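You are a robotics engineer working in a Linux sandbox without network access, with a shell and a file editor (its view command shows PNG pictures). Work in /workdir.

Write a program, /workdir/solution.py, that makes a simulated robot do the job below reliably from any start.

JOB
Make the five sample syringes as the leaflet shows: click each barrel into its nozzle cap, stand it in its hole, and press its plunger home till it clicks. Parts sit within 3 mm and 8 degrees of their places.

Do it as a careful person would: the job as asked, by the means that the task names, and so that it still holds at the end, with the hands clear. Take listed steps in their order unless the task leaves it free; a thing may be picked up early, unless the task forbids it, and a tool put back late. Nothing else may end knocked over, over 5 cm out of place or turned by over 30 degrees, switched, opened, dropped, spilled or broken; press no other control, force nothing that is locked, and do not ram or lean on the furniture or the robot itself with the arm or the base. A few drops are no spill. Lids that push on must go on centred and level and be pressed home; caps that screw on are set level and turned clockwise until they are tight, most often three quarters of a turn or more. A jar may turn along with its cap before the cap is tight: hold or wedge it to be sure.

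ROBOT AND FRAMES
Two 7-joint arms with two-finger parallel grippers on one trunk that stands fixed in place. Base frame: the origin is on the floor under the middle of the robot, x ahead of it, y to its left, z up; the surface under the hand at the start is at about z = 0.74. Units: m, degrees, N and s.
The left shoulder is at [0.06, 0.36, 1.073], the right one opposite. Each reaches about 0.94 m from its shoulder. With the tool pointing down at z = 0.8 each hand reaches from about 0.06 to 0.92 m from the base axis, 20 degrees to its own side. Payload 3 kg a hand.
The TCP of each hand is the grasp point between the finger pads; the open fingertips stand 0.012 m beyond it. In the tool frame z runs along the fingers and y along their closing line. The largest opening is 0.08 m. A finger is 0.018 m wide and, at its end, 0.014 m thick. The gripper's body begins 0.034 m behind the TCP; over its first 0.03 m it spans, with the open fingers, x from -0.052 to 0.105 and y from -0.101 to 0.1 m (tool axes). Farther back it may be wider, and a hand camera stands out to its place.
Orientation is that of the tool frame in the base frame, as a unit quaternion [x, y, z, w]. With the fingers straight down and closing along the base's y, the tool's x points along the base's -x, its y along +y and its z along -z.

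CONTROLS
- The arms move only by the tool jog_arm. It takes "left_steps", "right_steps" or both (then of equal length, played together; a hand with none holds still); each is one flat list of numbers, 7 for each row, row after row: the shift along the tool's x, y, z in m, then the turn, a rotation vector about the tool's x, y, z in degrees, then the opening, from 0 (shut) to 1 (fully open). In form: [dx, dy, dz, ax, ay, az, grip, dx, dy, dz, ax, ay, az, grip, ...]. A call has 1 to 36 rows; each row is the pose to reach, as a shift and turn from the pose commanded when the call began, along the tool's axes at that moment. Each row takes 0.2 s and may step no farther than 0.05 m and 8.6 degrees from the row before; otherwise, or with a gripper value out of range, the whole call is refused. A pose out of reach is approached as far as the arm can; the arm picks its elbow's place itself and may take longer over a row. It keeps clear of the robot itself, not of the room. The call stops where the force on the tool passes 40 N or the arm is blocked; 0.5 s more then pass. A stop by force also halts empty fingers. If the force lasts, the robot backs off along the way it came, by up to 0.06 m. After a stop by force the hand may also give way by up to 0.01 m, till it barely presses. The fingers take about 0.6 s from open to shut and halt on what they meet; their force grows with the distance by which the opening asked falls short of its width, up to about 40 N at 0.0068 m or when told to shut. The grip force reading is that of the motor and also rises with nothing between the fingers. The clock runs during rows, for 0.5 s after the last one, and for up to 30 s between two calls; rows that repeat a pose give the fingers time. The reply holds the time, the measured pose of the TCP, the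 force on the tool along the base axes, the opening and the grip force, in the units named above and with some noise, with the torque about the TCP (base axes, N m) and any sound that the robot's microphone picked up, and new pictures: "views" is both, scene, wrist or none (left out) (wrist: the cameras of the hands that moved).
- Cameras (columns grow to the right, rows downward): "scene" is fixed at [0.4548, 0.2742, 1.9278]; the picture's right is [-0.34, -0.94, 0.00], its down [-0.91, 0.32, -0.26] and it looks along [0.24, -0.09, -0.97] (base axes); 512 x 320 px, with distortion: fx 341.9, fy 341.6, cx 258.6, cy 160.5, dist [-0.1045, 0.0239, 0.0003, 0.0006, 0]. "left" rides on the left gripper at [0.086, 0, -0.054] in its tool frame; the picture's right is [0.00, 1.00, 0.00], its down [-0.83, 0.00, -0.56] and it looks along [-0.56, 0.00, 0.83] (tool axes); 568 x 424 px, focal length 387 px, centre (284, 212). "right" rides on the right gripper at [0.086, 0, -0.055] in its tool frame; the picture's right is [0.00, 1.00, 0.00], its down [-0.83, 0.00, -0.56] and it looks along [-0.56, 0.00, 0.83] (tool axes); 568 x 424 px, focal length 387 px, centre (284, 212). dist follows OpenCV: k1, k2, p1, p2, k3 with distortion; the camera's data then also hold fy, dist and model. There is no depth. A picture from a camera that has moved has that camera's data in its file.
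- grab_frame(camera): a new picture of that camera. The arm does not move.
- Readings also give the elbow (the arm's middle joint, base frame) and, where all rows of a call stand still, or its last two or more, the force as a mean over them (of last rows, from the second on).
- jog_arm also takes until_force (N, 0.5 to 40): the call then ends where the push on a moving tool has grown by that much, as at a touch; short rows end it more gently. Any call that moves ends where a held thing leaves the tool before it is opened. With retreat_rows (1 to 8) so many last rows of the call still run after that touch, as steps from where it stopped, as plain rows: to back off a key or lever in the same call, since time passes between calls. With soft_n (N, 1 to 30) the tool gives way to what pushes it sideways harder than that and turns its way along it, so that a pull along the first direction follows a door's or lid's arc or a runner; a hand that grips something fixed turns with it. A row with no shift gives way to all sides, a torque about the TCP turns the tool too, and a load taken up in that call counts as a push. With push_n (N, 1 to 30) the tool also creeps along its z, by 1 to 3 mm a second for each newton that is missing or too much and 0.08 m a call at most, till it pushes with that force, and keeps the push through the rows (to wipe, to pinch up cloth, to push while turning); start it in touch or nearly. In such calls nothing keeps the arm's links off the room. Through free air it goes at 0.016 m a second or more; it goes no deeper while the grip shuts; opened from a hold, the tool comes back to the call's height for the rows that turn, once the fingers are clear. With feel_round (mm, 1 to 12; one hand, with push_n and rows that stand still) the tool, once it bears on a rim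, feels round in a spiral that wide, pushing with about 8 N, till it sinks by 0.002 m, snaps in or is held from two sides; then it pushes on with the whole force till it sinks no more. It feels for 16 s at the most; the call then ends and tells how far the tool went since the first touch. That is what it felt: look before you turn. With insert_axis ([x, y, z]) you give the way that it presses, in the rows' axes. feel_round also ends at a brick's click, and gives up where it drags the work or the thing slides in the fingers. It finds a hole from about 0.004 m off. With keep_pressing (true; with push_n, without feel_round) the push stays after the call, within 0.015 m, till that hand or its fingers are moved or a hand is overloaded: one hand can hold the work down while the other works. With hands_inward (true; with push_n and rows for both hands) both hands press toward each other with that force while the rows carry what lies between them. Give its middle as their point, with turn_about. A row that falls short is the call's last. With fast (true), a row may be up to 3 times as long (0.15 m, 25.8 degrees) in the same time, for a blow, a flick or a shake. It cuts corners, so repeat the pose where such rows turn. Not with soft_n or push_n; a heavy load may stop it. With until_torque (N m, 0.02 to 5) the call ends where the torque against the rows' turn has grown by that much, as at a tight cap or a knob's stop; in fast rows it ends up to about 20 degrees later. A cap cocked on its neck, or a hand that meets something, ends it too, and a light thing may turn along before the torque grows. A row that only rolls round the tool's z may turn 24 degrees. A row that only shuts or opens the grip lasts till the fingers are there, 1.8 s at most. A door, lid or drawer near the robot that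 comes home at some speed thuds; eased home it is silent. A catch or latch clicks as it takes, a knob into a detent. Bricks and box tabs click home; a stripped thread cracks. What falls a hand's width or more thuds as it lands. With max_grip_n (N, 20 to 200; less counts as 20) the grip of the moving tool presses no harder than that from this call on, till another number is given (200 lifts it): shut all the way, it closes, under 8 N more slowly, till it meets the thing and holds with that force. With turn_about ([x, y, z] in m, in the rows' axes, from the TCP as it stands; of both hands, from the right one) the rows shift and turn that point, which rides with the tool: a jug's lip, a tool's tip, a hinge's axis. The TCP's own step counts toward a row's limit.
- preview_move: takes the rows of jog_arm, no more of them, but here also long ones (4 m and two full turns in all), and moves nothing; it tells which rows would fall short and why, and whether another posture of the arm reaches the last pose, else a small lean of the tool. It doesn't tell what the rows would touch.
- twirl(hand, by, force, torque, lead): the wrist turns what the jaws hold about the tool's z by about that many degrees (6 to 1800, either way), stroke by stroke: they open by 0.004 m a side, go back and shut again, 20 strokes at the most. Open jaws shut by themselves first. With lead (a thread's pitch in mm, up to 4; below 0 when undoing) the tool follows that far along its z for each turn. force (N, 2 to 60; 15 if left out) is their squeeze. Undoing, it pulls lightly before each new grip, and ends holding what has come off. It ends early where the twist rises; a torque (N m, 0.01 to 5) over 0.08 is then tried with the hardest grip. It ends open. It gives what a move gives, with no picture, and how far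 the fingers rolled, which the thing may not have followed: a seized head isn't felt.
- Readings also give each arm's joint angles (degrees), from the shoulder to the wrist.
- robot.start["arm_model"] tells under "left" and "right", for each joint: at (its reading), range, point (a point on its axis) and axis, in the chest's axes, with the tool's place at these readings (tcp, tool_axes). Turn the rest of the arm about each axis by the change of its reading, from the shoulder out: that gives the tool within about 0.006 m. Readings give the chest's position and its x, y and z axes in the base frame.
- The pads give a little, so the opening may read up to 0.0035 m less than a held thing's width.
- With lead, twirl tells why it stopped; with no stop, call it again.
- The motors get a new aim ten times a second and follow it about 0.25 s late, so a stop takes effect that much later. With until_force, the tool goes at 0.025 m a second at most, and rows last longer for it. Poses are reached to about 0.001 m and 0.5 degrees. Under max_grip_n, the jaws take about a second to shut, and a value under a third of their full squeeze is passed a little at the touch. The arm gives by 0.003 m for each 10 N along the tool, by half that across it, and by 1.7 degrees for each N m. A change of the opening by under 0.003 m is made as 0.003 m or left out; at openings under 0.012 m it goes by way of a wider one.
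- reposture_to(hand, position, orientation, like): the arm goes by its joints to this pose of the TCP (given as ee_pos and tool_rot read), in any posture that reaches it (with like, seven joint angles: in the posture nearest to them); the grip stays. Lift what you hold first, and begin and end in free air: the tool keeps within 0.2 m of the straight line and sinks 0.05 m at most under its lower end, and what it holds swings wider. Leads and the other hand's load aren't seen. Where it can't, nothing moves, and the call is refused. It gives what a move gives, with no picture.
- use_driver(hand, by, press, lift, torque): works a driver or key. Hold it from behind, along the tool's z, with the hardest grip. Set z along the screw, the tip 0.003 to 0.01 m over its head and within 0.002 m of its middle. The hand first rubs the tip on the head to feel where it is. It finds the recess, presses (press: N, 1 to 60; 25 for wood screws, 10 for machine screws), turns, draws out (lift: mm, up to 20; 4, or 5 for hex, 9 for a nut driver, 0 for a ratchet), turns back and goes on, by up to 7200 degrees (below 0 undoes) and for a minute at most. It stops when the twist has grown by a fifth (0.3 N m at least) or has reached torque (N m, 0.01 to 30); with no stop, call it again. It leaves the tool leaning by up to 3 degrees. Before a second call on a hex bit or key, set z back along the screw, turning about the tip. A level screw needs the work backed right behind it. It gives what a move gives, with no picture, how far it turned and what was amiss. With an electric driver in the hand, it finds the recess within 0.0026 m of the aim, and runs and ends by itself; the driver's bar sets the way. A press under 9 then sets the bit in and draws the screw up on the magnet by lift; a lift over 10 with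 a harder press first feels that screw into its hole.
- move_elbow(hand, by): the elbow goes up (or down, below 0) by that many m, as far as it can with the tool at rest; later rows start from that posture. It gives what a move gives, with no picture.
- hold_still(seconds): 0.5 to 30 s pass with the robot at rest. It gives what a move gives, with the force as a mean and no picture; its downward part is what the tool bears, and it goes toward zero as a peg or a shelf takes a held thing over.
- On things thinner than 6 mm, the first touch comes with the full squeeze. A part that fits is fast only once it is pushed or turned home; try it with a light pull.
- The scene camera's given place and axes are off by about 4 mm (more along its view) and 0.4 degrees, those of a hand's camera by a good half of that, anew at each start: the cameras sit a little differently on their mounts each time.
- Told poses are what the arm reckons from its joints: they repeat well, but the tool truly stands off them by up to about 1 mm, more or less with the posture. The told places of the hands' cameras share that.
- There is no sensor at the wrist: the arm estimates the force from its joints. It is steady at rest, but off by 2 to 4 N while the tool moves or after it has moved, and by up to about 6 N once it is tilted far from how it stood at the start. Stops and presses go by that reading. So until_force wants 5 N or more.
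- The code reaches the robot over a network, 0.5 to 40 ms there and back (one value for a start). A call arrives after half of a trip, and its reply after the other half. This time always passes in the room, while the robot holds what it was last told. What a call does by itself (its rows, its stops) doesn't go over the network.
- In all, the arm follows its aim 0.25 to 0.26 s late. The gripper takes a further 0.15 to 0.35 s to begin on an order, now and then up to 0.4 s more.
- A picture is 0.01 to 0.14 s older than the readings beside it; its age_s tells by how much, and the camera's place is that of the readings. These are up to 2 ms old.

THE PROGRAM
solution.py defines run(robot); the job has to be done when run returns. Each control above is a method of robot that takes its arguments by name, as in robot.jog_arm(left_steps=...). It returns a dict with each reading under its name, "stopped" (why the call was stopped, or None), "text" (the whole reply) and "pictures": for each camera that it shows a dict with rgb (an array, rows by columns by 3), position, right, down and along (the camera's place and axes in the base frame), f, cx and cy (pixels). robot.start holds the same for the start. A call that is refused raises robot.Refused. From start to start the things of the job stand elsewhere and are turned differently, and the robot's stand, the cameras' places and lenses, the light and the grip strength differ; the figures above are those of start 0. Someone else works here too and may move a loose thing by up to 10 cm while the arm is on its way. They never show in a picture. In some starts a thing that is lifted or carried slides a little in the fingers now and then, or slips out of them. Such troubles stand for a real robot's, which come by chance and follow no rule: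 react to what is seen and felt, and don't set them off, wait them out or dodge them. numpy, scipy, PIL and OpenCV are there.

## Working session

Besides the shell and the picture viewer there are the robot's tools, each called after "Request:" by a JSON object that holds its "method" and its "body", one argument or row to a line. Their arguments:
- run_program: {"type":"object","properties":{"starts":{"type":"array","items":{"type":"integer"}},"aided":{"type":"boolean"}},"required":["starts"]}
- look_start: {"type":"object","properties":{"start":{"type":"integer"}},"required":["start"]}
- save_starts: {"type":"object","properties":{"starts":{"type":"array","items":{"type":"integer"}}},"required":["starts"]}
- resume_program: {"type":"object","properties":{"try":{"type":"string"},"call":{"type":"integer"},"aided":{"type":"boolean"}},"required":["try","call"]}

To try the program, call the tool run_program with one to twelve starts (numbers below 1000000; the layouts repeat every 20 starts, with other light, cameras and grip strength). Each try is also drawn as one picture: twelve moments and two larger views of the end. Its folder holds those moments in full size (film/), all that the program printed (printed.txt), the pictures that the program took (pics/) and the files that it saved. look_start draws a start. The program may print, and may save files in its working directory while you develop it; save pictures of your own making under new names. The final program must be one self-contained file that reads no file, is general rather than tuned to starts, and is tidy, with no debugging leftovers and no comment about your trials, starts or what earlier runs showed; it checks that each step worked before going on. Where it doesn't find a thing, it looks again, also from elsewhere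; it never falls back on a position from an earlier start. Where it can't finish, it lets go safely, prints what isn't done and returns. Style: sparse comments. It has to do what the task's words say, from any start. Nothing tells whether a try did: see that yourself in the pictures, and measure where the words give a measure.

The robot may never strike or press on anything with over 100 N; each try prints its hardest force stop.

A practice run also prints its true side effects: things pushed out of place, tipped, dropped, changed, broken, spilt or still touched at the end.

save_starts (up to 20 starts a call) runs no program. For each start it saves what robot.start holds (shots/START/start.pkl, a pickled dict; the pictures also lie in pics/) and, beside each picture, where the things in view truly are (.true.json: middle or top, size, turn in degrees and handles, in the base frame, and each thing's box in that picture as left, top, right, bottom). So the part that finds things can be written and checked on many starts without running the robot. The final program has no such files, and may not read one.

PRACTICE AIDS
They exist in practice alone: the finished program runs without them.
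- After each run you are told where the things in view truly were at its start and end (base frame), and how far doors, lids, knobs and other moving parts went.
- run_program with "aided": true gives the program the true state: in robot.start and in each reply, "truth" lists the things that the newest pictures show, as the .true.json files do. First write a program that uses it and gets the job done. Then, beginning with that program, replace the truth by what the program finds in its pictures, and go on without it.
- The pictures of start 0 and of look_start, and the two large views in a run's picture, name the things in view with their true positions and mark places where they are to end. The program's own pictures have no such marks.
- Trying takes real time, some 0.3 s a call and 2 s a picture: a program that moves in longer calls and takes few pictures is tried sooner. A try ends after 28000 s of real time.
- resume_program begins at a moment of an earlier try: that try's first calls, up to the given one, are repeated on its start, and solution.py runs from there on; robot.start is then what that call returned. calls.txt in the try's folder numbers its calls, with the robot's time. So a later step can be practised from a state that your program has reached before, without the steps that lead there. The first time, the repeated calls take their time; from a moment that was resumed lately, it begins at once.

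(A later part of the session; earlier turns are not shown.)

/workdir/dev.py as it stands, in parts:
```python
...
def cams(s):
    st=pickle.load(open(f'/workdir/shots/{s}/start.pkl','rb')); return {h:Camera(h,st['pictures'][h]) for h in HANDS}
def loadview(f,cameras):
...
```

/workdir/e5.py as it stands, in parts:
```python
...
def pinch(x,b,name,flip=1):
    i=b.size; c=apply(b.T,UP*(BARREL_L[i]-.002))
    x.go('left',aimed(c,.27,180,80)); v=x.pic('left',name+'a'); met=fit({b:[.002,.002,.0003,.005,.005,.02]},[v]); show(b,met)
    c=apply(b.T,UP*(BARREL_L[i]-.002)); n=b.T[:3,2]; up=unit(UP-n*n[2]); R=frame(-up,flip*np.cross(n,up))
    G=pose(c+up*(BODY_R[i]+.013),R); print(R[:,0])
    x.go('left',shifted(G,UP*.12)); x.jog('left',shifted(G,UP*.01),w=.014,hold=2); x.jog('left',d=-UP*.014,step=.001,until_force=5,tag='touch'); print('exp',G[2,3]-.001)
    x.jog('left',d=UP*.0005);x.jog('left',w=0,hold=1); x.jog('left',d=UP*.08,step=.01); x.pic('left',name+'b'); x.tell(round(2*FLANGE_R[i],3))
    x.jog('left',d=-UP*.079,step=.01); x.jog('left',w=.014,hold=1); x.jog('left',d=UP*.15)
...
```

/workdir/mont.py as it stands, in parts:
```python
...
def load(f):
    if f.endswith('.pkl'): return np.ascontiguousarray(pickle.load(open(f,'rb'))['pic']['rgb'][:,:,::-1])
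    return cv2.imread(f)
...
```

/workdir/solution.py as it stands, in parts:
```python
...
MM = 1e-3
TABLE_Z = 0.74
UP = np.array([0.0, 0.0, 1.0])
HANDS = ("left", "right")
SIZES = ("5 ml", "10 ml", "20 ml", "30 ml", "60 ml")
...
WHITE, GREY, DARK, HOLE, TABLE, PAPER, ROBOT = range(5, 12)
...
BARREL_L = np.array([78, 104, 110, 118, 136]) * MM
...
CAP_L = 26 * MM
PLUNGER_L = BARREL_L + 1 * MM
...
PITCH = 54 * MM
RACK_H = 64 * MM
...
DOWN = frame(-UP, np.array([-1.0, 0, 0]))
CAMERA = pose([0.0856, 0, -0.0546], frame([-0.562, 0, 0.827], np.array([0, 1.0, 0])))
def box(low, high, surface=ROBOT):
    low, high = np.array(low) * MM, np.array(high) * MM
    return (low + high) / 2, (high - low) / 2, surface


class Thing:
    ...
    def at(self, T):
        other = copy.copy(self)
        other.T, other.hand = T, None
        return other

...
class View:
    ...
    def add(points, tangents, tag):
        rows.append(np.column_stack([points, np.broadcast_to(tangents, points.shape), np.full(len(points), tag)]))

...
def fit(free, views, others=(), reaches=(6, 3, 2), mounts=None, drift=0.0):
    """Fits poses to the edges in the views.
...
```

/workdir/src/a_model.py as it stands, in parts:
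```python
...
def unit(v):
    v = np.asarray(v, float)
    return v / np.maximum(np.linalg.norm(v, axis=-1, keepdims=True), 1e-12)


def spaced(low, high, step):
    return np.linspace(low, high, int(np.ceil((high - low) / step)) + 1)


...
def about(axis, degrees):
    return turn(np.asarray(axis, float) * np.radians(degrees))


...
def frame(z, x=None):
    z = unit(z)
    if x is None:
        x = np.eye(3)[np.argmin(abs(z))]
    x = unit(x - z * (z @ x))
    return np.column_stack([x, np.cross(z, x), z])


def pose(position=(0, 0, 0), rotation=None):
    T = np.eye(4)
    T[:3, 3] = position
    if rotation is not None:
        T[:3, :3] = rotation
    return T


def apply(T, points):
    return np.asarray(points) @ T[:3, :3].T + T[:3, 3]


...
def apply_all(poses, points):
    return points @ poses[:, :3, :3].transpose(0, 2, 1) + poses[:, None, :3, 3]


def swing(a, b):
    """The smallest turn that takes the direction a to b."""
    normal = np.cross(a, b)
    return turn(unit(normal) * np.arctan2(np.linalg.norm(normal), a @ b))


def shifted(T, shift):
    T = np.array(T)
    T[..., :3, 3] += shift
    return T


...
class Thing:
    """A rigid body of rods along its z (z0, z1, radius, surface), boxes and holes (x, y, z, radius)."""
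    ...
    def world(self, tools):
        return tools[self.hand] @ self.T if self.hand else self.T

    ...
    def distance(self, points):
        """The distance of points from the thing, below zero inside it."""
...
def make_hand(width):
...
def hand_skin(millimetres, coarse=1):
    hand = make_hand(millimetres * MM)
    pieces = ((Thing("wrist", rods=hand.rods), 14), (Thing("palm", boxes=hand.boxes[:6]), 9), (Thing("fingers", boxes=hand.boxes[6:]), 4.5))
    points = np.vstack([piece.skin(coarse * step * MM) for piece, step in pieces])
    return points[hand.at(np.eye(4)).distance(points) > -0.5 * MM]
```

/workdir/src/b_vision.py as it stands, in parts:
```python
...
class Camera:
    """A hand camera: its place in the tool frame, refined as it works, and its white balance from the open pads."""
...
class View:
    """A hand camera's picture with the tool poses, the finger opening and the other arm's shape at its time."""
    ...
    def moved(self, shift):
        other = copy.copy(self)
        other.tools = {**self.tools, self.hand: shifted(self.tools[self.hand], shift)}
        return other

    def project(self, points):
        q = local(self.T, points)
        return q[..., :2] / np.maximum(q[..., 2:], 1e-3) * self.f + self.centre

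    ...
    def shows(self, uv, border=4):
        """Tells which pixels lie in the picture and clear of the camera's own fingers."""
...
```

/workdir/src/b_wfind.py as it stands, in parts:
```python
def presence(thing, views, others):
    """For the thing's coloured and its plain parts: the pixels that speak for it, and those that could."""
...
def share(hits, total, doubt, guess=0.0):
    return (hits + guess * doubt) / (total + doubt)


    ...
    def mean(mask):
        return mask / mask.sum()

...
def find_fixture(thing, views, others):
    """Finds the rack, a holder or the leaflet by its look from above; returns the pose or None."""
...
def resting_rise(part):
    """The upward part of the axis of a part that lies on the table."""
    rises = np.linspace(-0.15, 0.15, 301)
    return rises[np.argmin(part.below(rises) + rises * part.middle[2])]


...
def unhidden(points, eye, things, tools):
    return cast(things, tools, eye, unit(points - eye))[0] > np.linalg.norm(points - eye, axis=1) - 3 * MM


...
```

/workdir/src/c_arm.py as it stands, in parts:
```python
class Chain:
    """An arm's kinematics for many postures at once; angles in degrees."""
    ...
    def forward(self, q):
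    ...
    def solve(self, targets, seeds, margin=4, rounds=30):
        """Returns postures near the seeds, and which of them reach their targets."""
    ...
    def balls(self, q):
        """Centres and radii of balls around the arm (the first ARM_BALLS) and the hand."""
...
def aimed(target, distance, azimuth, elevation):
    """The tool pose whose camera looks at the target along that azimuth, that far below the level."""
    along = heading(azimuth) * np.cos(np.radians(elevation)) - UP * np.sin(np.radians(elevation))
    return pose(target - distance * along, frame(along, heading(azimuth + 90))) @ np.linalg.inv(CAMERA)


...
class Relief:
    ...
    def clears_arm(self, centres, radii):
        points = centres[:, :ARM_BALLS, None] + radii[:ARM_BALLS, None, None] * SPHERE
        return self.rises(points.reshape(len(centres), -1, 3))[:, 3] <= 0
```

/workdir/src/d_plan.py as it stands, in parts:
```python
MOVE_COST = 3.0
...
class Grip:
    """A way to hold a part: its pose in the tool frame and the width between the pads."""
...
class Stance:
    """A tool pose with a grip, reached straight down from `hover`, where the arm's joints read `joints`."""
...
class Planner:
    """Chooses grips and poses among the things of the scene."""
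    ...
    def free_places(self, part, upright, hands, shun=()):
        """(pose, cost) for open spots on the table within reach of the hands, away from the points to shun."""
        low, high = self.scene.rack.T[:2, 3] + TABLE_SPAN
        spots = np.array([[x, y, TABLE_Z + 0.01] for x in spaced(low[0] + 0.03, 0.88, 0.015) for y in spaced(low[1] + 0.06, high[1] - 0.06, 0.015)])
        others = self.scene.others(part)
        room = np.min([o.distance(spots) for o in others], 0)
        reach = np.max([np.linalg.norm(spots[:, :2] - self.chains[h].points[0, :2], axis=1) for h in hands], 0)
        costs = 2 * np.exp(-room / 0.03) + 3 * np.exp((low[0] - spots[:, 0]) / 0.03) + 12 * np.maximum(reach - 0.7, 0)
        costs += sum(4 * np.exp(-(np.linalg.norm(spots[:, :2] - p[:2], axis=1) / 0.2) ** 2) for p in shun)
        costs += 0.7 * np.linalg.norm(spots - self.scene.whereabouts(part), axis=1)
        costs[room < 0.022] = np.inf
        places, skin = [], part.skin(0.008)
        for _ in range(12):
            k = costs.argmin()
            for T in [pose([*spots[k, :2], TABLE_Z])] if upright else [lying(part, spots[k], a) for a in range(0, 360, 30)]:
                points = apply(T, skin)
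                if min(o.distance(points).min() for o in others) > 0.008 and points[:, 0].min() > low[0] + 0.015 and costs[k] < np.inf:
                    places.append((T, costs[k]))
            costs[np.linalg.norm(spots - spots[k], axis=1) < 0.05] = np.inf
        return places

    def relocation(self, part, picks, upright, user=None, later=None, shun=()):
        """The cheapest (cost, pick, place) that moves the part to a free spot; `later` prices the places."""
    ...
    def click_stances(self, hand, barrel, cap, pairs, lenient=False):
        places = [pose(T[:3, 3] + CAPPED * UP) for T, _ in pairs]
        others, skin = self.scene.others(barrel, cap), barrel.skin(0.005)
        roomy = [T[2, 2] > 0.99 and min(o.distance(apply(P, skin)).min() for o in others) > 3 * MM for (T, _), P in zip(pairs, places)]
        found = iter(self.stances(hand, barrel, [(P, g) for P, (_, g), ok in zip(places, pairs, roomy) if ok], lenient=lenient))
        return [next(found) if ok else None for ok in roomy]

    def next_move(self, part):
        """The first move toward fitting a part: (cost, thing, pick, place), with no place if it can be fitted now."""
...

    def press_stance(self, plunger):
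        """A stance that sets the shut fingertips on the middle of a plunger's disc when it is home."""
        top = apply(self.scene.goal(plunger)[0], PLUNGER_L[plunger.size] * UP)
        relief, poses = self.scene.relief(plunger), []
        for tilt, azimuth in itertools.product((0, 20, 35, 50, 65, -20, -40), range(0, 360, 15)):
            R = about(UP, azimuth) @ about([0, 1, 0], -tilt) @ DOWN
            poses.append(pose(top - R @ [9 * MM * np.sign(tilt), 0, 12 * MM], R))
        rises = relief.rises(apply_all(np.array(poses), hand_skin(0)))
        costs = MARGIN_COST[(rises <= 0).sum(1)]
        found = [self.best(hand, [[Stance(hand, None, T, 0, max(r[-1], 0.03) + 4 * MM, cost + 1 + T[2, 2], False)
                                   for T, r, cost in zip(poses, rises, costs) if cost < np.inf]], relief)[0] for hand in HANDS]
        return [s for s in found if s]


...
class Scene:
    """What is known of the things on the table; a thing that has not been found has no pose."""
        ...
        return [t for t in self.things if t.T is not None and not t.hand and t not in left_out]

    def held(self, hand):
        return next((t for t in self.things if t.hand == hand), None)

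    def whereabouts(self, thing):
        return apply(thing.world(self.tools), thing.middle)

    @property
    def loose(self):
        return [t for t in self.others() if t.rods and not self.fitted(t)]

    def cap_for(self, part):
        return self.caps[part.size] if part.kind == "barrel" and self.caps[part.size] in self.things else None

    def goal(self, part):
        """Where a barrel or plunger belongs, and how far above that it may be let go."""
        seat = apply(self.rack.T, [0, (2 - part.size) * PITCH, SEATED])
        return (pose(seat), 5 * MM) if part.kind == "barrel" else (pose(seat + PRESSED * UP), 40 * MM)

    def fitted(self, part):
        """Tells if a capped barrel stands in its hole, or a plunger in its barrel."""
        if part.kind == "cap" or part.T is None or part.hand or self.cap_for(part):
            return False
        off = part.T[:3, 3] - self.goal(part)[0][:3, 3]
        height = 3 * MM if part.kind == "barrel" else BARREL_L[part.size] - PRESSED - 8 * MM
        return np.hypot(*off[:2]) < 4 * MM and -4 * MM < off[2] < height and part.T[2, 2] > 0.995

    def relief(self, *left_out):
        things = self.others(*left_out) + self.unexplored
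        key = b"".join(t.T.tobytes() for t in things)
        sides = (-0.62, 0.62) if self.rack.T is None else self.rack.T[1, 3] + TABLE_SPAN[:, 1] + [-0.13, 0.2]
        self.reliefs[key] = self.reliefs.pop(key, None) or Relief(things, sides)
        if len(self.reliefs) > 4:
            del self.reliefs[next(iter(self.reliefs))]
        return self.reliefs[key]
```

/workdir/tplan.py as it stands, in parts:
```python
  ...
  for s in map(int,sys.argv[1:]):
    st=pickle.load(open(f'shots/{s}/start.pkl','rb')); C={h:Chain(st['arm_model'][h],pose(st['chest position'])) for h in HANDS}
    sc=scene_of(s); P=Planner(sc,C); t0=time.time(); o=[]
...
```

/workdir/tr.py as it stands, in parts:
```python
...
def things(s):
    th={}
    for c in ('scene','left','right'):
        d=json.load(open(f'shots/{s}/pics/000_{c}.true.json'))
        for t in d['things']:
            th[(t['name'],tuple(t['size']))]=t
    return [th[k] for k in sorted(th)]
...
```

View /workdir/view/a.png

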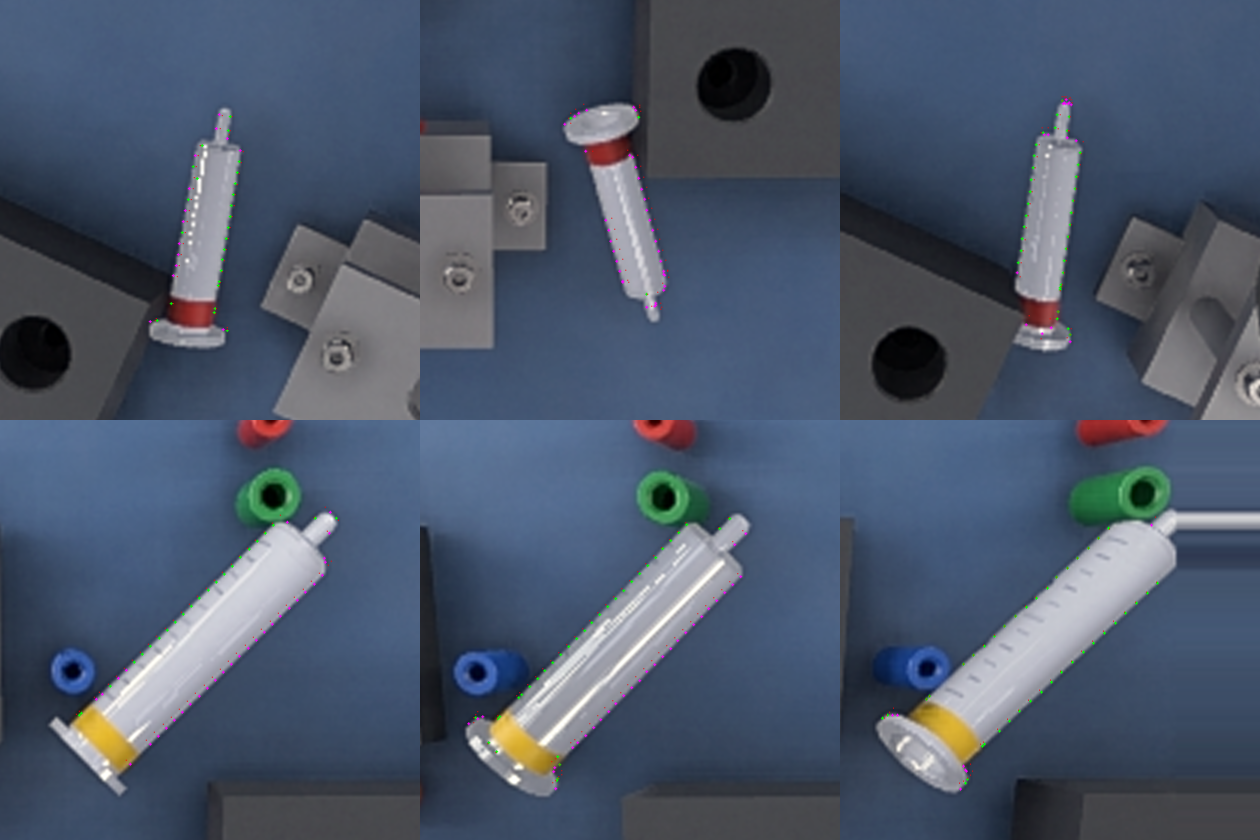

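```bash
cd /workdir && cat > src/e_motion.py <<'E'


PARKS = np.array([[0.42, 0.42, 1.1], [0.34, 0.54, 1.12], [0.2, 0.6, 1.1]])
WIDE = 0.08


class Setback(Exception):
    """A step did not work out; the job goes on from what is then seen."""


def other_hand(hand):
    return HANDS[hand == "left"]


class Arms:
    """Moves the arms clear of the scene and of each other, and keeps their latest readings."""

    def __init__(self, robot):
        self.robot, start = robot, robot.start
        chest = pose(start["chest position"], np.transpose(start["chest axes"]))
        self.chains = {hand: Chain(start["arm_model"][hand], chest) for hand in HANDS}
        self.cameras = {hand: Camera(hand, start["pictures"][hand]) for hand in HANDS}
        self.tools, self.widths, self.joints = {}, {}, {}
        self.openings = dict.fromkeys(HANDS, WIDE)
        self.scene = Scene(self.tools)
        self.planner = Planner(self.scene, self.chains)
        self.read(start)

    def read(self, reply):
        for hand in HANDS:
            self.tools[hand] = pose(reply[f"{hand}_ee_pos"], Rotation.from_quat(reply[f"{hand}_tool_rot"]).as_matrix())
            self.widths[hand], self.joints[hand] = reply[f"{hand}_width"], np.array(reply[f"{hand}_joint angles"])
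        part = self.scene.held
        if part and self.widths[part.hand] < 0.7 * MM:
            self.scene.lose(part)
            raise Setback(f"the {part} slipped out of the fingers")
        return reply

    def jog(self, hand, T, step=0.025, hold=0, **options):
        """Moves in a straight line; with until_force, the reply's "stopped" tells of a touch."""
        move = np.linalg.inv(self.tools[hand]) @ T
        shift, twist = move[:3, 3], Rotation.from_matrix(move[:3, :3]).as_rotvec(degrees=True)
        count = int(np.clip(np.ceil(max(np.linalg.norm(shift) / step, np.linalg.norm(twist) / 6)), 1, 36 - hold))
        rows = [[*(part * shift), *(part * twist), self.openings[hand] / WIDE] for part in np.minimum(np.arange(1, count + hold + 1) / count, 1)]
        reply = self.read(self.robot.jog_arm(**{f"{hand}_steps": np.ravel(rows).tolist()}, **options))
        if reply["stopped"] and "until_force" not in options:
            self.wait()
            raise Setback(reply["stopped"])
        return reply

    def nudge(self, hand, shift, **options):
        return self.jog(hand, shifted(self.tools[hand], shift), **options)

    def wait(self):
        return self.read(self.robot.hold_still(seconds=0.5))

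    def open_to(self, hand, opening):
        if opening != self.openings[hand]:
            self.openings[hand] = min(opening, WIDE)
            self.nudge(hand, 0, hold=2)

    def picture(self, hand):
        self.wait()
        picture = self.robot.grab_frame(camera=hand)["pictures"][hand]
        return View(self.cameras[hand], picture, self.tools, self.widths[hand], self.shape(other_hand(hand)))

    def shape(self, hand):
        """A hand and its forearm as things."""
        elbow, wrist = self.chains[hand].forward(self.joints[hand])[1][0, 3:5]
        forearm = Thing("forearm", rods=[(-0.07, np.linalg.norm(elbow - wrist), 0.09, ROBOT)])
        return [make_hand(self.widths[hand]).at(self.tools[hand]), forearm.at(pose(wrist, frame(elbow - wrist)))]

    def skin(self, hand):
        """Points on a hand and on what it holds, in the tool frame."""
        points, part = hand_skin(round(self.widths[hand] / MM), 2), self.scene.held
        return np.vstack([points, apply(part.T, part.skin(0.012))]) if part and part.hand == hand else points

    def gaps(self, hand, postures, others_posture=None):
        """The distance from the other arm in each posture."""
        other = other_hand(hand)
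        centres, radii = self.chains[hand].balls(postures)
        there, sizes = self.chains[other].balls(self.joints[other] if others_posture is None else others_posture)
        return (np.linalg.norm(centres[:, :, None] - there, axis=-1) - radii[:, None] - sizes).min((1, 2))

    def lower(self, hand, T, force=8, tolerance=1.5 * MM):
        """Goes down to a pose in stages, ready to stop at a touch; returns the height that is left."""
        touches = 0
        for _ in range(14):
            left = self.tools[hand][2, 3] - T[2, 3]
            stage = max(left - 0.04, 0.008 if left > 0.014 else 0)
            if self.jog(hand, shifted(T, stage * UP), step=0.005 if stage else 0.002, until_force=force)["stopped"]:
                self.wait()
                touches += 1
                if touches == 2 or self.tools[hand][2, 3] - T[2, 3] < tolerance:
                    break
            elif not stage:
                break
        return self.tools[hand][2, 3] - T[2, 3]

    def rise(self, hand):
        """Lifts the hand straight up till it is clear of everything."""
        rises = self.scene.relief().rises(apply(self.tools[hand], self.skin(hand)))
        if rises[-2] > -4 * MM and rises[-1] < 1:
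            top = shifted(self.tools[hand], rises[-1] * UP)
            if rises[-1] > 0.03:
                self.nudge(hand, 0.015 * UP, step=0.005)
            self.jog(hand, top, step=0.012)

    def stretch_cost(self, hand, start, end):
        """The cost of going straight from one posture to another; infinite if that is not safe."""
        chain, relief = self.chains[hand], self.scene.relief()
        postures = np.linspace(start, end, 2 + int(abs(end - start) @ [1.5, 1.5, 1, 1.2, .6, .6, .3] / 2))
        poses = chain.forward(postures)[0]
        path = poses[:, :3, 3]
        safe = (np.linalg.norm(path - np.linspace(path[0], path[-1], len(path)), axis=1).max() < 0.17
                and path[:, 2].min() > path[[0, -1], 2].min() - 0.04
                and relief.rises(apply_all(poses, self.skin(hand)))[:, -2].max() <= 0
                and relief.clears_arm(*chain.balls(postures))[1:].all()
                and self.gaps(hand, postures).min() >= min(0.01, self.gaps(hand, start)[0] - 2 * MM))
        if not safe:
            return np.inf
        cost = 40 + np.linalg.norm(end - start)
        part = self.scene.held
        if part and part.hand == hand:
            carried = apply_all(poses, part.place[None])[:, 0]
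            cost += 2000 * np.maximum(self.scene.rack.T[0, 3] + TABLE_SPAN[0, 0] + 0.08 - carried[:, 0], 0).max() + 300 * (carried[:, 2].mean() - TABLE_Z)
        return cost

    def route(self, hand, T, joints):
        """The (pose, posture) stops of a safe way to a pose, or None."""
        chain, here = self.chains[hand], self.joints[hand]
        between = [here + part * (joints - here) for part in (0.33, 0.67)]
        ends = [(self.tools[hand], here), (T, joints)]
        ends += [(pose(self.tools[hand][:3, 3] * (1 - part) + T[:3, 3] * part, swing(M[:3, 2], -UP) @ M[:3, :3]), q)
                 for part, q, M in zip((0.33, 0.67), between, chain.forward(between)[0])]
        vias = [(shifted(E, up * UP + back * unit((chain.points[0] - E[:3, 3]) * [1, 1, 0])), q) for E, q in ends
                for up, back in ((.04, 0), (.09, 0), (.16, 0), (.05, .07), (.14, .1), (.25, .05), (.28, .16))]
        postures, good = chain.solve([V for V, _ in vias], [q for _, q in vias])
        stops = ends[:2] + [(V, q) for (V, _), q, ok in zip(vias, postures, good) if ok]
        postures = np.array([q for _, q in stops])
        costs, checked = 40 + np.linalg.norm(postures[:, None] - postures, axis=2), set()
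        while True:
            total, previous = dijkstra(costs, indices=1, return_predecessors=True)
            if total[0] == np.inf:
                return None
            way = [0]
            while way[-1] != 1:
                way.append(previous[way[-1]])
            unchecked = [pair for pair in zip(way, way[1:]) if pair not in checked]
            if not unchecked:
                return [stops[k] for k in way[1:]]
            for a, b in unchecked:
                costs[b, a] = self.stretch_cost(hand, postures[a], postures[b])
                checked.add((a, b))

    def travel(self, hand, T, joints):
        if abs(self.tools[hand] - T).max() < 0.01 and abs(self.joints[hand] - joints).max() < 10:
            return
        self.rise(hand)
        route = self.route(hand, T, joints)
        if route is None:
            raise Setback(f"the {hand} arm has no clear way")
        for stop, posture in route:
            try:
                reply = self.robot.reposture_to(hand=hand, position=stop[:3, 3].tolist(), like=posture.tolist(),
                                                orientation=Rotation.from_matrix(stop[:3, :3]).as_quat().tolist())
            except self.robot.Refused as refusal:
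                raise Setback(str(refusal))
            if self.read(reply)["stopped"]:
                self.wait()
                raise Setback(reply["stopped"])

    def park(self, hand, others_posture=None):
        """Takes an arm back to its own side, clear of the posture that the other is about to take."""
        poses = np.array([pose(p * [1, 1 if hand == "left" else -1, 1], DOWN) for p in PARKS])
        postures, costs = self.planner.postures(hand, poses, self.scene.relief())
        crowding = np.maximum(0.12 - self.gaps(hand, postures, others_posture), 0)
        k = np.argmin(np.where(costs < np.inf, crowding, np.inf))
        if np.linalg.norm(self.tools[hand][:3, 3] - poses[k, :3, 3]) > 0.02:
            self.travel(hand, poses[k], postures[k])

    def hover(self, stance):
        self.park(other_hand(stance.hand), stance.joints)
        self.travel(stance.hand, stance.hover, stance.joints)

    def viewpoints(self, hand, points, distances, azimuths, elevations, subjects=()):
        """(cost, pose, posture) for the ways to look at points, best first; the first of each range is preferred."""
        target, scene = np.mean(points, 0), self.scene
        choices = list(itertools.product(distances, azimuths, elevations))
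        poses = np.array([aimed(target, *choice) for choice in choices])
        costs = abs(np.array(choices) - choices[0]) @ [6, 0.02 * (len(azimuths) < 8), 0.02]
        costs[scene.relief().rises(apply_all(poses, hand_skin(80, 2)))[:, -1] > 0] = np.inf
        costs[(poses[:, 0, 3] < 0.3) | (poses[:, 2, 3] < TABLE_Z + 0.07)] = np.inf
        clear = np.flatnonzero(costs < np.inf)
        postures, strain = self.planner.postures(hand, poses[clear], scene.relief(), self.joints[hand])
        screens = [t for t in scene.known if t not in subjects] + self.shape(other_hand(hand))
        found = []
        for k, posture, cost, gap in zip(clear, postures, strain, self.gaps(hand, postures) if len(clear) else ()):
            if cost < np.inf and gap > 0.02:
                seen = unhidden(np.array(points), (poses[k] @ CAMERA)[:3, 3], screens, self.tools).mean() if subjects else 1
                if seen > 0.4:
                    found.append((costs[k] + 0.6 * cost + 6 * (1 - seen), poses[k], posture))
        return sorted(found, key=lambda v: v[0])

    def look(self, hand, viewpoints):
        """A view from the first viewpoint that the arm gets to, as a list that may be empty."""
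        for _, T, posture in viewpoints[:4]:
            held = self.scene.held
            try:
                self.travel(hand, T, posture)
            except Setback:
                if held is not self.scene.held:
                    raise
                continue
            self.open_to(hand, WIDE)
            return [self.picture(hand)]
        return []
E
cat > src/f_job.py <<'E'


# A row of a sweep over the table: its x from the rack's, and the azimuth and elevation of its views.
OVERHEAD = ((-0.12, 0, 80), (0.06, 205, 88))
OBLIQUE = ((-0.07, 0, 52), (-0.04, 70, 60), (-0.04, -70, 60))
ALL_ROUND = range(0, 360, 20)
IN_HAND = np.array([3 * MM, 0.4 * MM, 3 * MM, 0.006, 0.06, 0.006])
MAX_STEPS = 110
MAX_SETBACKS = 9


def freedom(thing):
    """The spread of the shift and turn by which a resting thing's pose may be off."""
    if thing.boxes:
        return [2 * MM, 2 * MM, 0, 0, 0, 0.005]
    if thing.T[2, 2] == 1:
        return [2 * MM, 2 * MM, 0, 0, 0, 0]
    if abs(thing.T[2, 2] - resting_rise(thing)) < 1e-3:
        return [2 * MM, 2 * MM, 0, 0, 0, 0.05]
    return [1 * MM] * 3 + [0.015] * 3


class Job(Arms):
    def __init__(self, robot):
        super().__init__(robot)
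        self.grip = self.destination = self.current = None
        self.setbacks = np.zeros(5)
        self.fumbles = 0

    # Finding things

    def sweep(self, rows, columns):
        rack = self.scene.rack.T
        middle = np.array([0.75, 0]) if rack is None else rack[:2, 3]
        views = []
        for hand in HANDS:
            own = [y for y in columns if (y > middle[1] / 2) == (hand == "left")]
            if own:
                self.park(other_hand(hand))
            for k, (ahead, azimuth, elevation) in enumerate(rows):
                for y in own[::-1] if k % 2 else own:
                    views += self.look(hand, self.viewpoints(hand, [[middle[0] + ahead, y, TABLE_Z]], (0.4, 0.45, 0.5),
                                                             azimuth + np.array([0, 20, -25, 45]), elevation + np.array([0, 12])))
        return views

    def survey(self):
        """Finds the rack, looks over the table around it and calibrates the cameras on what is fixed in shape."""
        scene, inner, views = self.scene, spaced(-0.24, 0.24, 0.17), []
        for rows in (OVERHEAD, OBLIQUE):
            if scene.rack.T is None:
                views += self.sweep(rows, inner)
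                scene.rack.T = find_fixture(scene.rack, views, [])
        if scene.rack.T is None:
            raise Setback("the rack was not found")
        right, left = scene.rack.T[1, 3] + TABLE_SPAN[:, 1] + [0.09, -0.09]
        views += self.sweep(OVERHEAD, [*spaced(right, inner[0], 0.17)[:-1], *spaced(inner[-1], left, 0.17)[1:]])
        self.locate([t for t in scene.missing if t.boxes], views)
        for _ in range(2):
            fit({t: [3 * MM, 3 * MM, 0, 0, 0, 0.02] for t in scene.known if t.holes}, views, scene.known, (6, 3, 2),
                mounts=[2 * MM] * 3 + [0.005] * 3, drift=0.3 * MM)
        self.locate(scene.missing, views)
        self.search([(OBLIQUE, spaced(right, left, 0.23))], views)

    def locate(self, things, views):
        for thing in things:
            thing.T = (find_part if thing.rods else find_fixture)(thing, views, self.scene.others())

    def search(self, sweeps, views=()):
        """Sweeps till nothing is missing; gives up on what is still not found after the last sweep."""
        scene, views = self.scene, list(views)
        for rows, columns in sweeps:
            if scene.missing:
                fresh = self.sweep(rows, columns)
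                views += fresh
                self.drop_absent(fresh)
                self.locate(scene.missing, views)
        for thing in scene.missing:
            print(f"The {thing} was not found.")
            scene.things.remove(thing)
            if thing.rods:
                self.setbacks[thing.size] = MAX_SETBACKS
        scene.unexplored = []

    def find_missing(self):
        right, left = self.scene.rack.T[1, 3] + TABLE_SPAN[:, 1] + [0.09, -0.09]
        near = sorted({np.clip(0.08 * round(zone.place[1] / 0.08) + side, right, left) for zone in self.scene.unexplored for side in (-0.08, 0.08)})
        self.search([(OVERHEAD, near), (OBLIQUE, near), (OVERHEAD, spaced(right, left, 0.17)), (OBLIQUE, spaced(right, left, 0.23))])

    def drop_absent(self, views):
        """Forgets the poses of the things that the views do not show where they were; returns those things."""
        scene, gone = self.scene, []
        for thing in scene.others(scene.rack):
            if thing.rods:
                colour, plain = share(*presence(thing, views, scene.known), np.array([25, 200]), 1)
                absent = colour * plain < 0.25
            else:
                trial = thing.at(thing.T)
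                absent = share(*fit({trial: freedom(thing)}, views, [t for t in scene.known if t is not thing], (5, 2), drift=1 * MM)[trial], 15, 1) < 0.25
            if absent:
                gone.append(thing)
        for thing in gone:
            scene.lose(thing)
        return gone

    def review(self, views, focus):
        """Corrects the poses of the things around a point, and makes sure that nothing in view has moved."""
        scene = self.scene
        near = [t for t in scene.others() if t.distance(focus) < 0.08 and t.kind != "leaflet"]
        fit({t: freedom(t) for t in near}, views, scene.known, (7, 4, 2))
        gone = self.drop_absent(views)
        if gone:
            raise Setback(f"the {gone[0]} is not where it was")

    def inspect(self, thing, hand):
        self.park(other_hand(hand))
        points = apply(thing.T, UP * np.linspace(thing.foot, thing.top, 7)[:, None])
        elevations = (60, 75, 45) if thing.T[2, 2] > 0.9 else (85, 72, 58)
        views = self.look(hand, self.viewpoints(hand, points, (0.25, 0.31, 0.38), ALL_ROUND, elevations, [thing]))
        self.review(views, thing.place)
        return views

    def check_hold(self, part, views):
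        """Finds how the part sits in the fingers, where it may have slid or swung."""
        others, results = self.scene.others(), []
        for tilt in (0, 9, -9, 20, -20):
            for slide in np.array([0, 4, -4, 9, -9, 15, -15]) * MM:
                trial = part.at(pose(rotation=about([0, 1, 0], tilt)) @ part.T @ pose(slide * UP))
                trial.hand = part.hand
                met = fit({trial: IN_HAND}, views, others, (10, 5, 2), drift=[1 * MM * (v.hand != part.hand) for v in views])[trial]
                colour, plain = share(*presence(trial, views, others), 30, 1)
                results.append((share(*met, 10) * colour * plain + 0.05 * (not results), trial.T))
            quality, T = max(results, key=lambda r: r[0])
            if quality > 0.5:
                break
        self.note('hold', part, T, quality)
        if quality > 0.3:
            part.T = T

    # Handling parts

    def take(self, part, pick):
        hand, grip, cap = pick.hand, pick.grip, self.scene.cap_for(part)
        if cap and self.destination is None:
            self.inspect(cap, hand)
        views = self.inspect(part, hand)
        for final in (False, True):
            pick = self.planner.stances(hand, part, [(part.T, grip)])[0]
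            if not pick:
                raise Setback(f"there is no room to grip the {part}")
            self.attempt = pick.T
            self.hover(pick)
            if not final:
                self.review(views + [self.picture(hand)], part.place)
        self.open_to(hand, pick.opening)
        left = self.lower(hand, shifted(pick.T, -1.5 * MM * UP * grip.pinch), 5 if grip.pinch else 8, 3 * MM)
        if left < 3 * MM:
            self.open_to(hand, 0)
        if not max(grip.width - 5 * MM, 1 * MM) < self.widths[hand] < grip.width + 3 * MM:
            self.open_to(hand, pick.opening)
            self.rise(hand)
            raise Setback(f"the fingers did not close on the {part}")
        part.T, part.hand, self.grip, self.fumbles = grip.T, hand, grip, 0
        self.rise(hand)

    def held_grip(self, part):
        return Grip(part.T, self.grip.width)

    def release(self, part, stance, T):
        part.T, part.hand = T, None
        self.open_to(stance.hand, stance.opening)
        self.rise(stance.hand)

    def put_down(self, part):
        """Sets the held part at its destination or, failing that, on any free spot."""
        hand, place = part.hand, self.destination
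        if not self.grip.pinch:
            self.check_hold(part, [self.picture(hand)])
        grip = self.held_grip(part)
        put = None if place is None else self.planner.stances(hand, part, [(place, grip)])[0]
        if not put:
            now = [Stance(hand, grip, self.tools[hand], 0, 0, 0, False)]
            options = [self.planner.relocation(part, now, upright) for upright in ({False, part.kind != "barrel"})]
            place = min(options, key=lambda o: o[0] - 3 * (o[2] is not None and o[2][2, 2] == 1))[2]
            if place is None:
                raise Setback(f"there is no room to put the {part} down")
            put = self.planner.stances(hand, part, [(place, grip)])[0]
        self.attempt = put.T
        self.hover(put)
        if self.lower(hand, shifted(put.T, -0.5 * MM * UP), 6, 4 * MM) > 6 * MM:
            raise Setback(f"the {part} met something on its way down")
        self.release(part, put, place)
        self.inspect(part, hand)

    def watch(self, part, target, mouth, own):
        """Views by the free hand that, with the holding hand's own, show the part's foot over the mouth from two sides."""
        def side(eye):
            return unit(np.cross(UP, eye - mouth))[:2] / np.linalg.norm(eye - mouth)

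        def blur(*eyes):
            sides = np.array([side(eye) for eye in eyes])
            return 4 / np.sqrt(np.linalg.eigvalsh(sides.T @ sides)[0] + 0.05)

        watcher = other_hand(part.hand)
        points = mouth + UP * np.linspace(-0.02 * (target.kind != "rack") + 0.002, 0.035, 8)[:, None]
        options = self.viewpoints(watcher, points, (0.2, 0.25, 0.31, 0.38, 0.46), range(0, 360, 15), (22, 12, 34, 46), [part, target])[:150]
        eyes = [(T @ CAMERA)[:3, 3] for _, T, _ in options]
        choices = [(options[a][0] + options[b][0] + 1 + blur(eyes[a], eyes[b]), a, b) for a, b in itertools.combinations(range(len(options)), 2) if a < 25]
        if own.shows(own.project(mouth - 0.008 * UP), 10):
            choices += [(2 * options[a][0] + blur(eyes[a], own.eye), a) for a in range(len(options))]
        views = []
        for k in min(choices, default=[0])[1:]:
            views += self.look(watcher, sorted(options, key=lambda o: 0.02 * o[0] + np.linalg.norm(o[1] - options[k][1])))
        return views

    def upright(self, part, origin):
        """The tool pose nearest the present one that holds the part upright with its origin at that point."""
        R = swing(part.world(self.tools)[:3, 2], UP) @ self.tools[part.hand][:3, :3]
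        return pose(origin - R @ part.T[:3, 3], R)

    def line_up(self, part, stance, target, mouth):
        """Brings the held part's foot upright just over the mouth, a point in the target's frame."""
        def over(gap):
            return self.upright(part, apply(target.T, mouth) + (gap - part.foot) * UP)

        hand, scene = part.hand, self.scene
        self.attempt = stance.T
        self.hover(stance)
        self.check_hold(part, [self.picture(hand)])
        loose = {"cap": [2 * MM, 2 * MM, 1 * MM, 0, 0, 0], "rack": [1 * MM] * 3 + [0, 0, 0.003], "barrel": [1 * MM] * 3 + [0.012, 0.012, 0]}
        for _ in range(3):
            if self.lower(hand, over(0.01)) > 4 * MM:
                raise Setback(f"the {part} met something above the {target}")
            own = self.picture(hand)
            views = [own] + self.watch(part, target, apply(target.T, mouth), own)
            before = over(0)
            self.check_hold(part, views)
            met = fit({part: IN_HAND, target: loose[target.kind]}, views, scene.known, (7, 4, 2, 2), drift=[1 * MM * (v.hand != hand) for v in views])
            self.note('line', part, target, met, views, before, over(0))
            if target in self.drop_absent(views):
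                raise Setback(f"the {target} is not where it was")
            if np.linalg.norm((over(0) - before)[:3, 3]) < 4 * MM:
                break
        for k, gap in enumerate((7, 4.5, 2.5, 2, 1.8, 1.6)):
            off = part.world(self.tools)[:2, 3] - apply(target.T, mouth)[:2]
            if k < 3 or np.linalg.norm(off) > 0.3 * MM:
                self.jog(hand, over(gap * MM), step=0.004, hold=1)
        self.note('aligned', part, target, mouth)

    def push(self, hand, depth, force):
        """Pushes straight down till that force is met, by about `depth` at most; tells if something clicked."""
        start = self.tools[hand][2, 3]
        lead = depth + force * 0.9 * MM
        reply = self.nudge(hand, -lead * UP, step=0.0015, until_force=force)
        heard = [reply.get("heard"), self.wait().get("heard")]
        self.note('push', reply, start, force)
        return any(word in str(sound) for sound in heard for word in ("snap", "click"))

    def click(self, barrel, cap):
        hand, scene = barrel.hand, self.scene
        stance = None if cap.T is None else self.planner.click_stances(hand, barrel, cap, [(cap.T, self.held_grip(barrel))])[0]
        if not stance:
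            return self.put_down(barrel)
        self.line_up(barrel, stance, cap, CAP_L * UP)
        if self.lower(hand, shifted(self.tools[hand], (cap.T[2, 3] + CAP_L - 3.5 * MM - barrel.world(self.tools)[2, 3]) * UP), 6) > 2.2 * MM:
            raise Setback(f"the nozzle of the {barrel} met the rim of its cap")
        clicked = self.push(hand, 0.01, 22) or self.push(hand, 0.005, 32)
        self.rise(hand)
        capped = barrel.at(barrel.world(self.tools))
        capped.rods = [(z0 - CAPPED, z1 - CAPPED, r, s) for z0, z1, r, s in cap.rods]
        watcher = other_hand(hand)
        views = self.look(watcher, self.viewpoints(watcher, [capped.place], (0.25, 0.32, 0.4, 0.5), ALL_ROUND, (25, 40), [barrel]))
        if share(*presence(capped, views, scene.others(cap))[:, 0], 20, clicked) < 0.45:
            raise Setback(f"the {cap} did not stay on the nozzle")
        barrel.rods = capped.rods + barrel.rods
        scene.things.remove(cap)
        self.fumbles = 0

    def insert(self, part):
        """Stands a capped barrel in the rack, or slides a plunger into its barrel."""
        hand, scene = part.hand, self.scene
        goal, slack = scene.goal(part)
        stance = self.planner.stances(hand, part, [(goal, self.held_grip(part))], slack)[0]
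        target = scene.rack if part.kind == "barrel" else scene.barrels[part.size]
        if not stance or (part.kind == "plunger" and not scene.fitted(target)):
            return self.put_down(part)
        early = (stance.T @ part.T)[2, 3] - goal[2, 3]
        self.line_up(part, stance, target, [0, (2 - part.size) * PITCH, RACK_H] if part.kind == "barrel" else BARREL_L[part.size] * UP)
        goal = scene.goal(part)[0]
        left = self.lower(hand, shifted(self.tools[hand], (goal[2, 3] + early - part.world(self.tools)[2, 3]) * UP), 11, 3 * MM)
        self.note('inserted', part, left, early)
        if left > 3 * MM and left + early > scene.leeway(part):
            raise Setback(f"the {part} did not go into the {target}")
        self.release(part, stance, goal if part.kind == "barrel" else shifted(goal, max(left + early, 0) * UP))
        if part.kind == "barrel":
            self.check_standing([part], other_hand(hand))

    def press(self, plunger):
        stances = self.planner.press_stances(plunger)
        if not stances:
            raise Setback(f"there is no room to press the {plunger}")
        stance = min(stances, key=lambda s: s.cost + np.linalg.norm(self.tools[s.hand][:3, 3] - s.T[:3, 3]) * 3)
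        hand, self.attempt = stance.hand, stance.T
        self.hover(stance)
        self.open_to(hand, 0)
        if self.lower(hand, shifted(stance.T, 3 * MM * UP), 11) > 3 * MM:
            raise Setback(f"the {plunger} does not slide down")
        clicked = self.push(hand, 0.004, 22) or self.push(hand, 0.002, 32)
        home = abs(self.tools[hand][2, 3] - stance.T[2, 3]) < 2.5 * MM
        self.note('pressed', plunger, clicked, self.tools[hand][2, 3] - stance.T[2, 3])
        plunger.T = self.scene.goal(plunger)[0]
        self.rise(hand)
        if not (clicked or home):
            self.scene.lose(plunger)
            raise Setback(f"the {plunger} did not click home")
        self.scene.pressed.add(plunger)

    def check_standing(self, parts, hand):
        """Makes sure by sight that the parts stand in the rack at their right heights."""
        scene = self.scene
        points = [apply(p.T, (p.top - drop) * UP) for p in parts for drop in (0, 0.01, 0.02)]
        views = self.look(hand, self.viewpoints(hand, points, 0.2 + 0.015 * len(parts) + np.array([0.03, 0.1, 0.18]), ALL_ROUND, (25, 38), parts))
        met = fit({p: [1 * MM, 1 * MM, 2 * MM, 0, 0, 0] for p in parts}, views, scene.known, (6, 3, 2), drift=0.5 * MM)
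        self.note('standing', parts, met)
        if self.drop_absent(views) or not all(scene.fitted(p) for p in parts):
            raise Setback("something is not where it should be")

    # The order of the work

    def start_on(self, parts):
        """Takes up one of the parts or something that has to be moved for it, those nearest the rack first."""
        def urgency(part):
            return part is not self.current, min(self.scene.rack.distance(t.place) for t in (part, self.scene.cap_for(part) or part))

        best = (np.inf,)
        for part in sorted(parts, key=urgency):
            move = self.planner.next_move(part)
            if move[0] < best[0]:
                best, self.current = move, part
            if best[0] < 3 * MOVE_COST:
                break
        if best[0] == np.inf:
            self.current = parts[0]
            self.inspect(parts[0], "left" if parts[0].place[1] > 0 else "right")
            self.setbacks[parts[0].size] += 3
            raise Setback(f"there is no way to take the {parts[0]}")
        _, thing, pick, self.destination = best
        self.note('plan', best)
        self.take(thing, pick)

    def step(self):
        """Does the next thing that is due; returns True when there is none."""
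        scene, held = self.scene, self.scene.held
        barrels, plungers = ([p for p in parts if self.setbacks[p.size] < MAX_SETBACKS] for parts in (scene.barrels, scene.plungers))
        if held and (self.destination is not None or self.fumbles >= 3):
            self.put_down(held)
        elif held:
            self.click(held, scene.cap_for(held)) if scene.cap_for(held) else self.insert(held)
        elif scene.missing:
            self.find_missing()
        elif not all(map(scene.fitted, barrels)):
            self.start_on([b for b in barrels if not scene.fitted(b)])
        elif any(scene.fitted(p) and p not in scene.pressed for p in plungers):
            self.current = next(p for p in plungers if scene.fitted(p) and p not in scene.pressed)
            self.press(self.current)
        elif not all(map(scene.fitted, plungers)):
            self.start_on([p for p in plungers if not scene.fitted(p)])
        else:
            if barrels:
                self.park("right")
                self.check_standing(barrels + plungers, "left")
            return True
        return False

    def work(self):
        self.survey()
        for _ in range(MAX_STEPS):
            self.attempt = None
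            try:
                if self.step():
                    return
            except (Setback, self.robot.Refused) as setback:
                print(f"Trying again: {setback}.")
                self.fumbles += 1
                if self.current:
                    self.setbacks[self.current.size] += 1
                if self.attempt is not None:
                    self.planner.failures.append(self.attempt)

    def finish(self):
        scene = self.scene
        for hand in HANDS:
            try:
                if scene.held and scene.held.hand == hand:
                    self.lower(hand, shifted(self.tools[hand], (TABLE_Z - self.tools[hand][2, 3]) * UP), 6)
                    scene.held.T, scene.held.hand = scene.held.world(self.tools), None
                    self.open_to(hand, self.widths[hand] + 0.02)
                self.park(hand)
            except (Setback, self.robot.Refused) as setback:
                print(f"The {hand} arm stays where it is: {setback}.")
        unfinished = [SIZES[b.size] for b, p in zip(scene.barrels, scene.plungers) if not (scene.fitted(b) and scene.fitted(p) and p in scene.pressed)]
        print(f"Not done: the {', '.join(unfinished)} syringe." if unfinished else "All five syringes are made.")

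    def note(self, *args):
        pass


def run(robot):
    job = Job(robot)
    try:
        job.work()
    except (Setback, robot.Refused) as setback:
        print(f"Giving up: {setback}.")
    job.finish()
E
python - <<'E'
p='/workdir/src/d_plan.py'; s=open(p).read()
s=s.replace('''    def held(self, hand):
        return next((t for t in self.things if t.hand == hand), None)
''','''    @property
    def known(self):
        return [t for t in self.things if t.T is not None]

    @property
    def missing(self):
        return [t for t in self.things if t.T is None]

    @property
    def held(self):
        return next((t for t in self.things if t.hand), None)

    def lose(self, thing):
        """Forgets a thing's pose, and keeps the arms off the places where it may be."""
        skin = apply(thing.world(self.tools), thing.skin(0.02))
        height = 0.06 if thing.hand else skin[:, 2].max() - TABLE_Z
        zone = box([*(skin.min(0)[:2] - 0.1) / MM, 0], [*(skin.max(0)[:2] + 0.1) / MM, height / MM])
        self.unexplored.append(Thing("unexplored", boxes=[zone]).at(pose(TABLE_Z * UP)))
        self.pressed.discard(thing)
        thing.T = thing.hand = None
''')
s=s.replace('''        height = 3 * MM if part.kind == "barrel" else BARREL_L[part.size] - PRESSED - 8 * MM
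        return np.hypot(*off[:2]) < 4 * MM and -4 * MM < off[2] < height and''','''        return np.hypot(*off[:2]) < 4 * MM and -4 * MM < off[2] < self.leeway(part) and''')
s=s.replace('''    def fitted(self, part):''','''    def leeway(self, part):
        return 4 * MM if part.kind == "barrel" else BARREL_L[part.size] - PRESSED - 15 * MM

    def fitted(self, part):''')
s=s.replace("def press_stance(self","def press_stances(self").replace('"""A stance that sets the shut','"""Each hand\'s stance that sets the shut')
s=s.replace("max(r[-1], 0.03) + 4 * MM, cost + 1","max(r[-1], 0.03 + plunger.T[2, 3] + PLUNGER_L[plunger.size] - top[2]) + 4 * MM, cost + 1")
s=s.replace('''        others = self.scene.others(part)
        room =''','''        others = self.scene.others(part) + self.scene.unexplored
        room =''')
open(p,'w').write(s)
E
sed -i 's/press_stance(/press_stances(/' tplan.py
```

```text
(no output)
```

```bash
cd /workdir && df -h . | tail -1; ls -la runs/009_start0/pics | head -12; head -8 runs/009_start0/calls.txt | cut -c1-200; du -sh runs; python - <<'E'
import pickle,cv2,glob,numpy as np
d=pickle.load(open('runs/009_start0/p16.pkl','rb'))
for f in sorted(glob.glob('runs/009_start0/pics/*.png'))[:8]:
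    im=cv2.imread(f)[...,::-1]
    if im.shape==d['pic']['rgb'].shape: print(f,abs(im.astype(int)-d['pic']['rgb']).max())
print(d['truth'][:2])
E
```

```text
/dev/vda        252G  1.8G   80G   3% /
total 3632
drwxr-xr-x 2 agent agent   4096 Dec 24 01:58 .
drwxr-xr-x 4 agent agent   4096 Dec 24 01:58 ..
-rw-r--r-- 1 agent agent    195 Jan  1  1970 099_right.json
-rw-r--r-- 1 agent agent 287311 Jan  1  1970 099_right.png
-rw-r--r-- 1 agent agent    198 Jan  1  1970 106_left.json
-rw-r--r-- 1 agent agent 370315 Jan  1  1970 106_left.png
-rw-r--r-- 1 agent agent    198 Jan  1  1970 108_right.json
-rw-r--r-- 1 agent agent 307505 Jan  1  1970 108_right.png
-rw-r--r-- 1 agent agent    199 Jan  1  1970 123_left.json
-rw-r--r-- 1 agent agent 376885 Jan  1  1970 123_left.png
-rw-r--r-- 1 agent agent    199 Jan  1  1970 128_left.json
1 1.6 s reposture_to
2 2.6 s hold_still
3 2.6 s grab_frame
4 4.3 s reposture_to
5 6.0 s jog_arm
6 7.3 s jog_arm
7 8.2 s jog_arm
8 10.3 s jog_arm
392M	runs
runs/009_start0/pics/099_right.png 0
runs/009_start0/pics/106_left.png 230
runs/009_start0/pics/108_right.png 212
runs/009_start0/pics/123_left.png 232
runs/009_start0/pics/128_left.png 227
runs/009_start0/pics/133_left.png 226
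runs/009_start0/pics/148_left.png 224
runs/009_start0/pics/153_left.png 236
[{'name': 'nozzle cap', 'centre': [0.841, 0.318, 0.753], 'size': [0.012, 0.012, 0.026], 'yaw': -96.0, 'tilt': 0, 'foot_top_z': [0.74, 0.766]}, {'name': 'nozzle cap', 'centre': [0.879, 0.041, 0.753], 'size': [0.013, 0.013, 0.026], 'yaw': 27.0, 'tilt': 0, 'foot_top_z': [0.74, 0.766]}]
```

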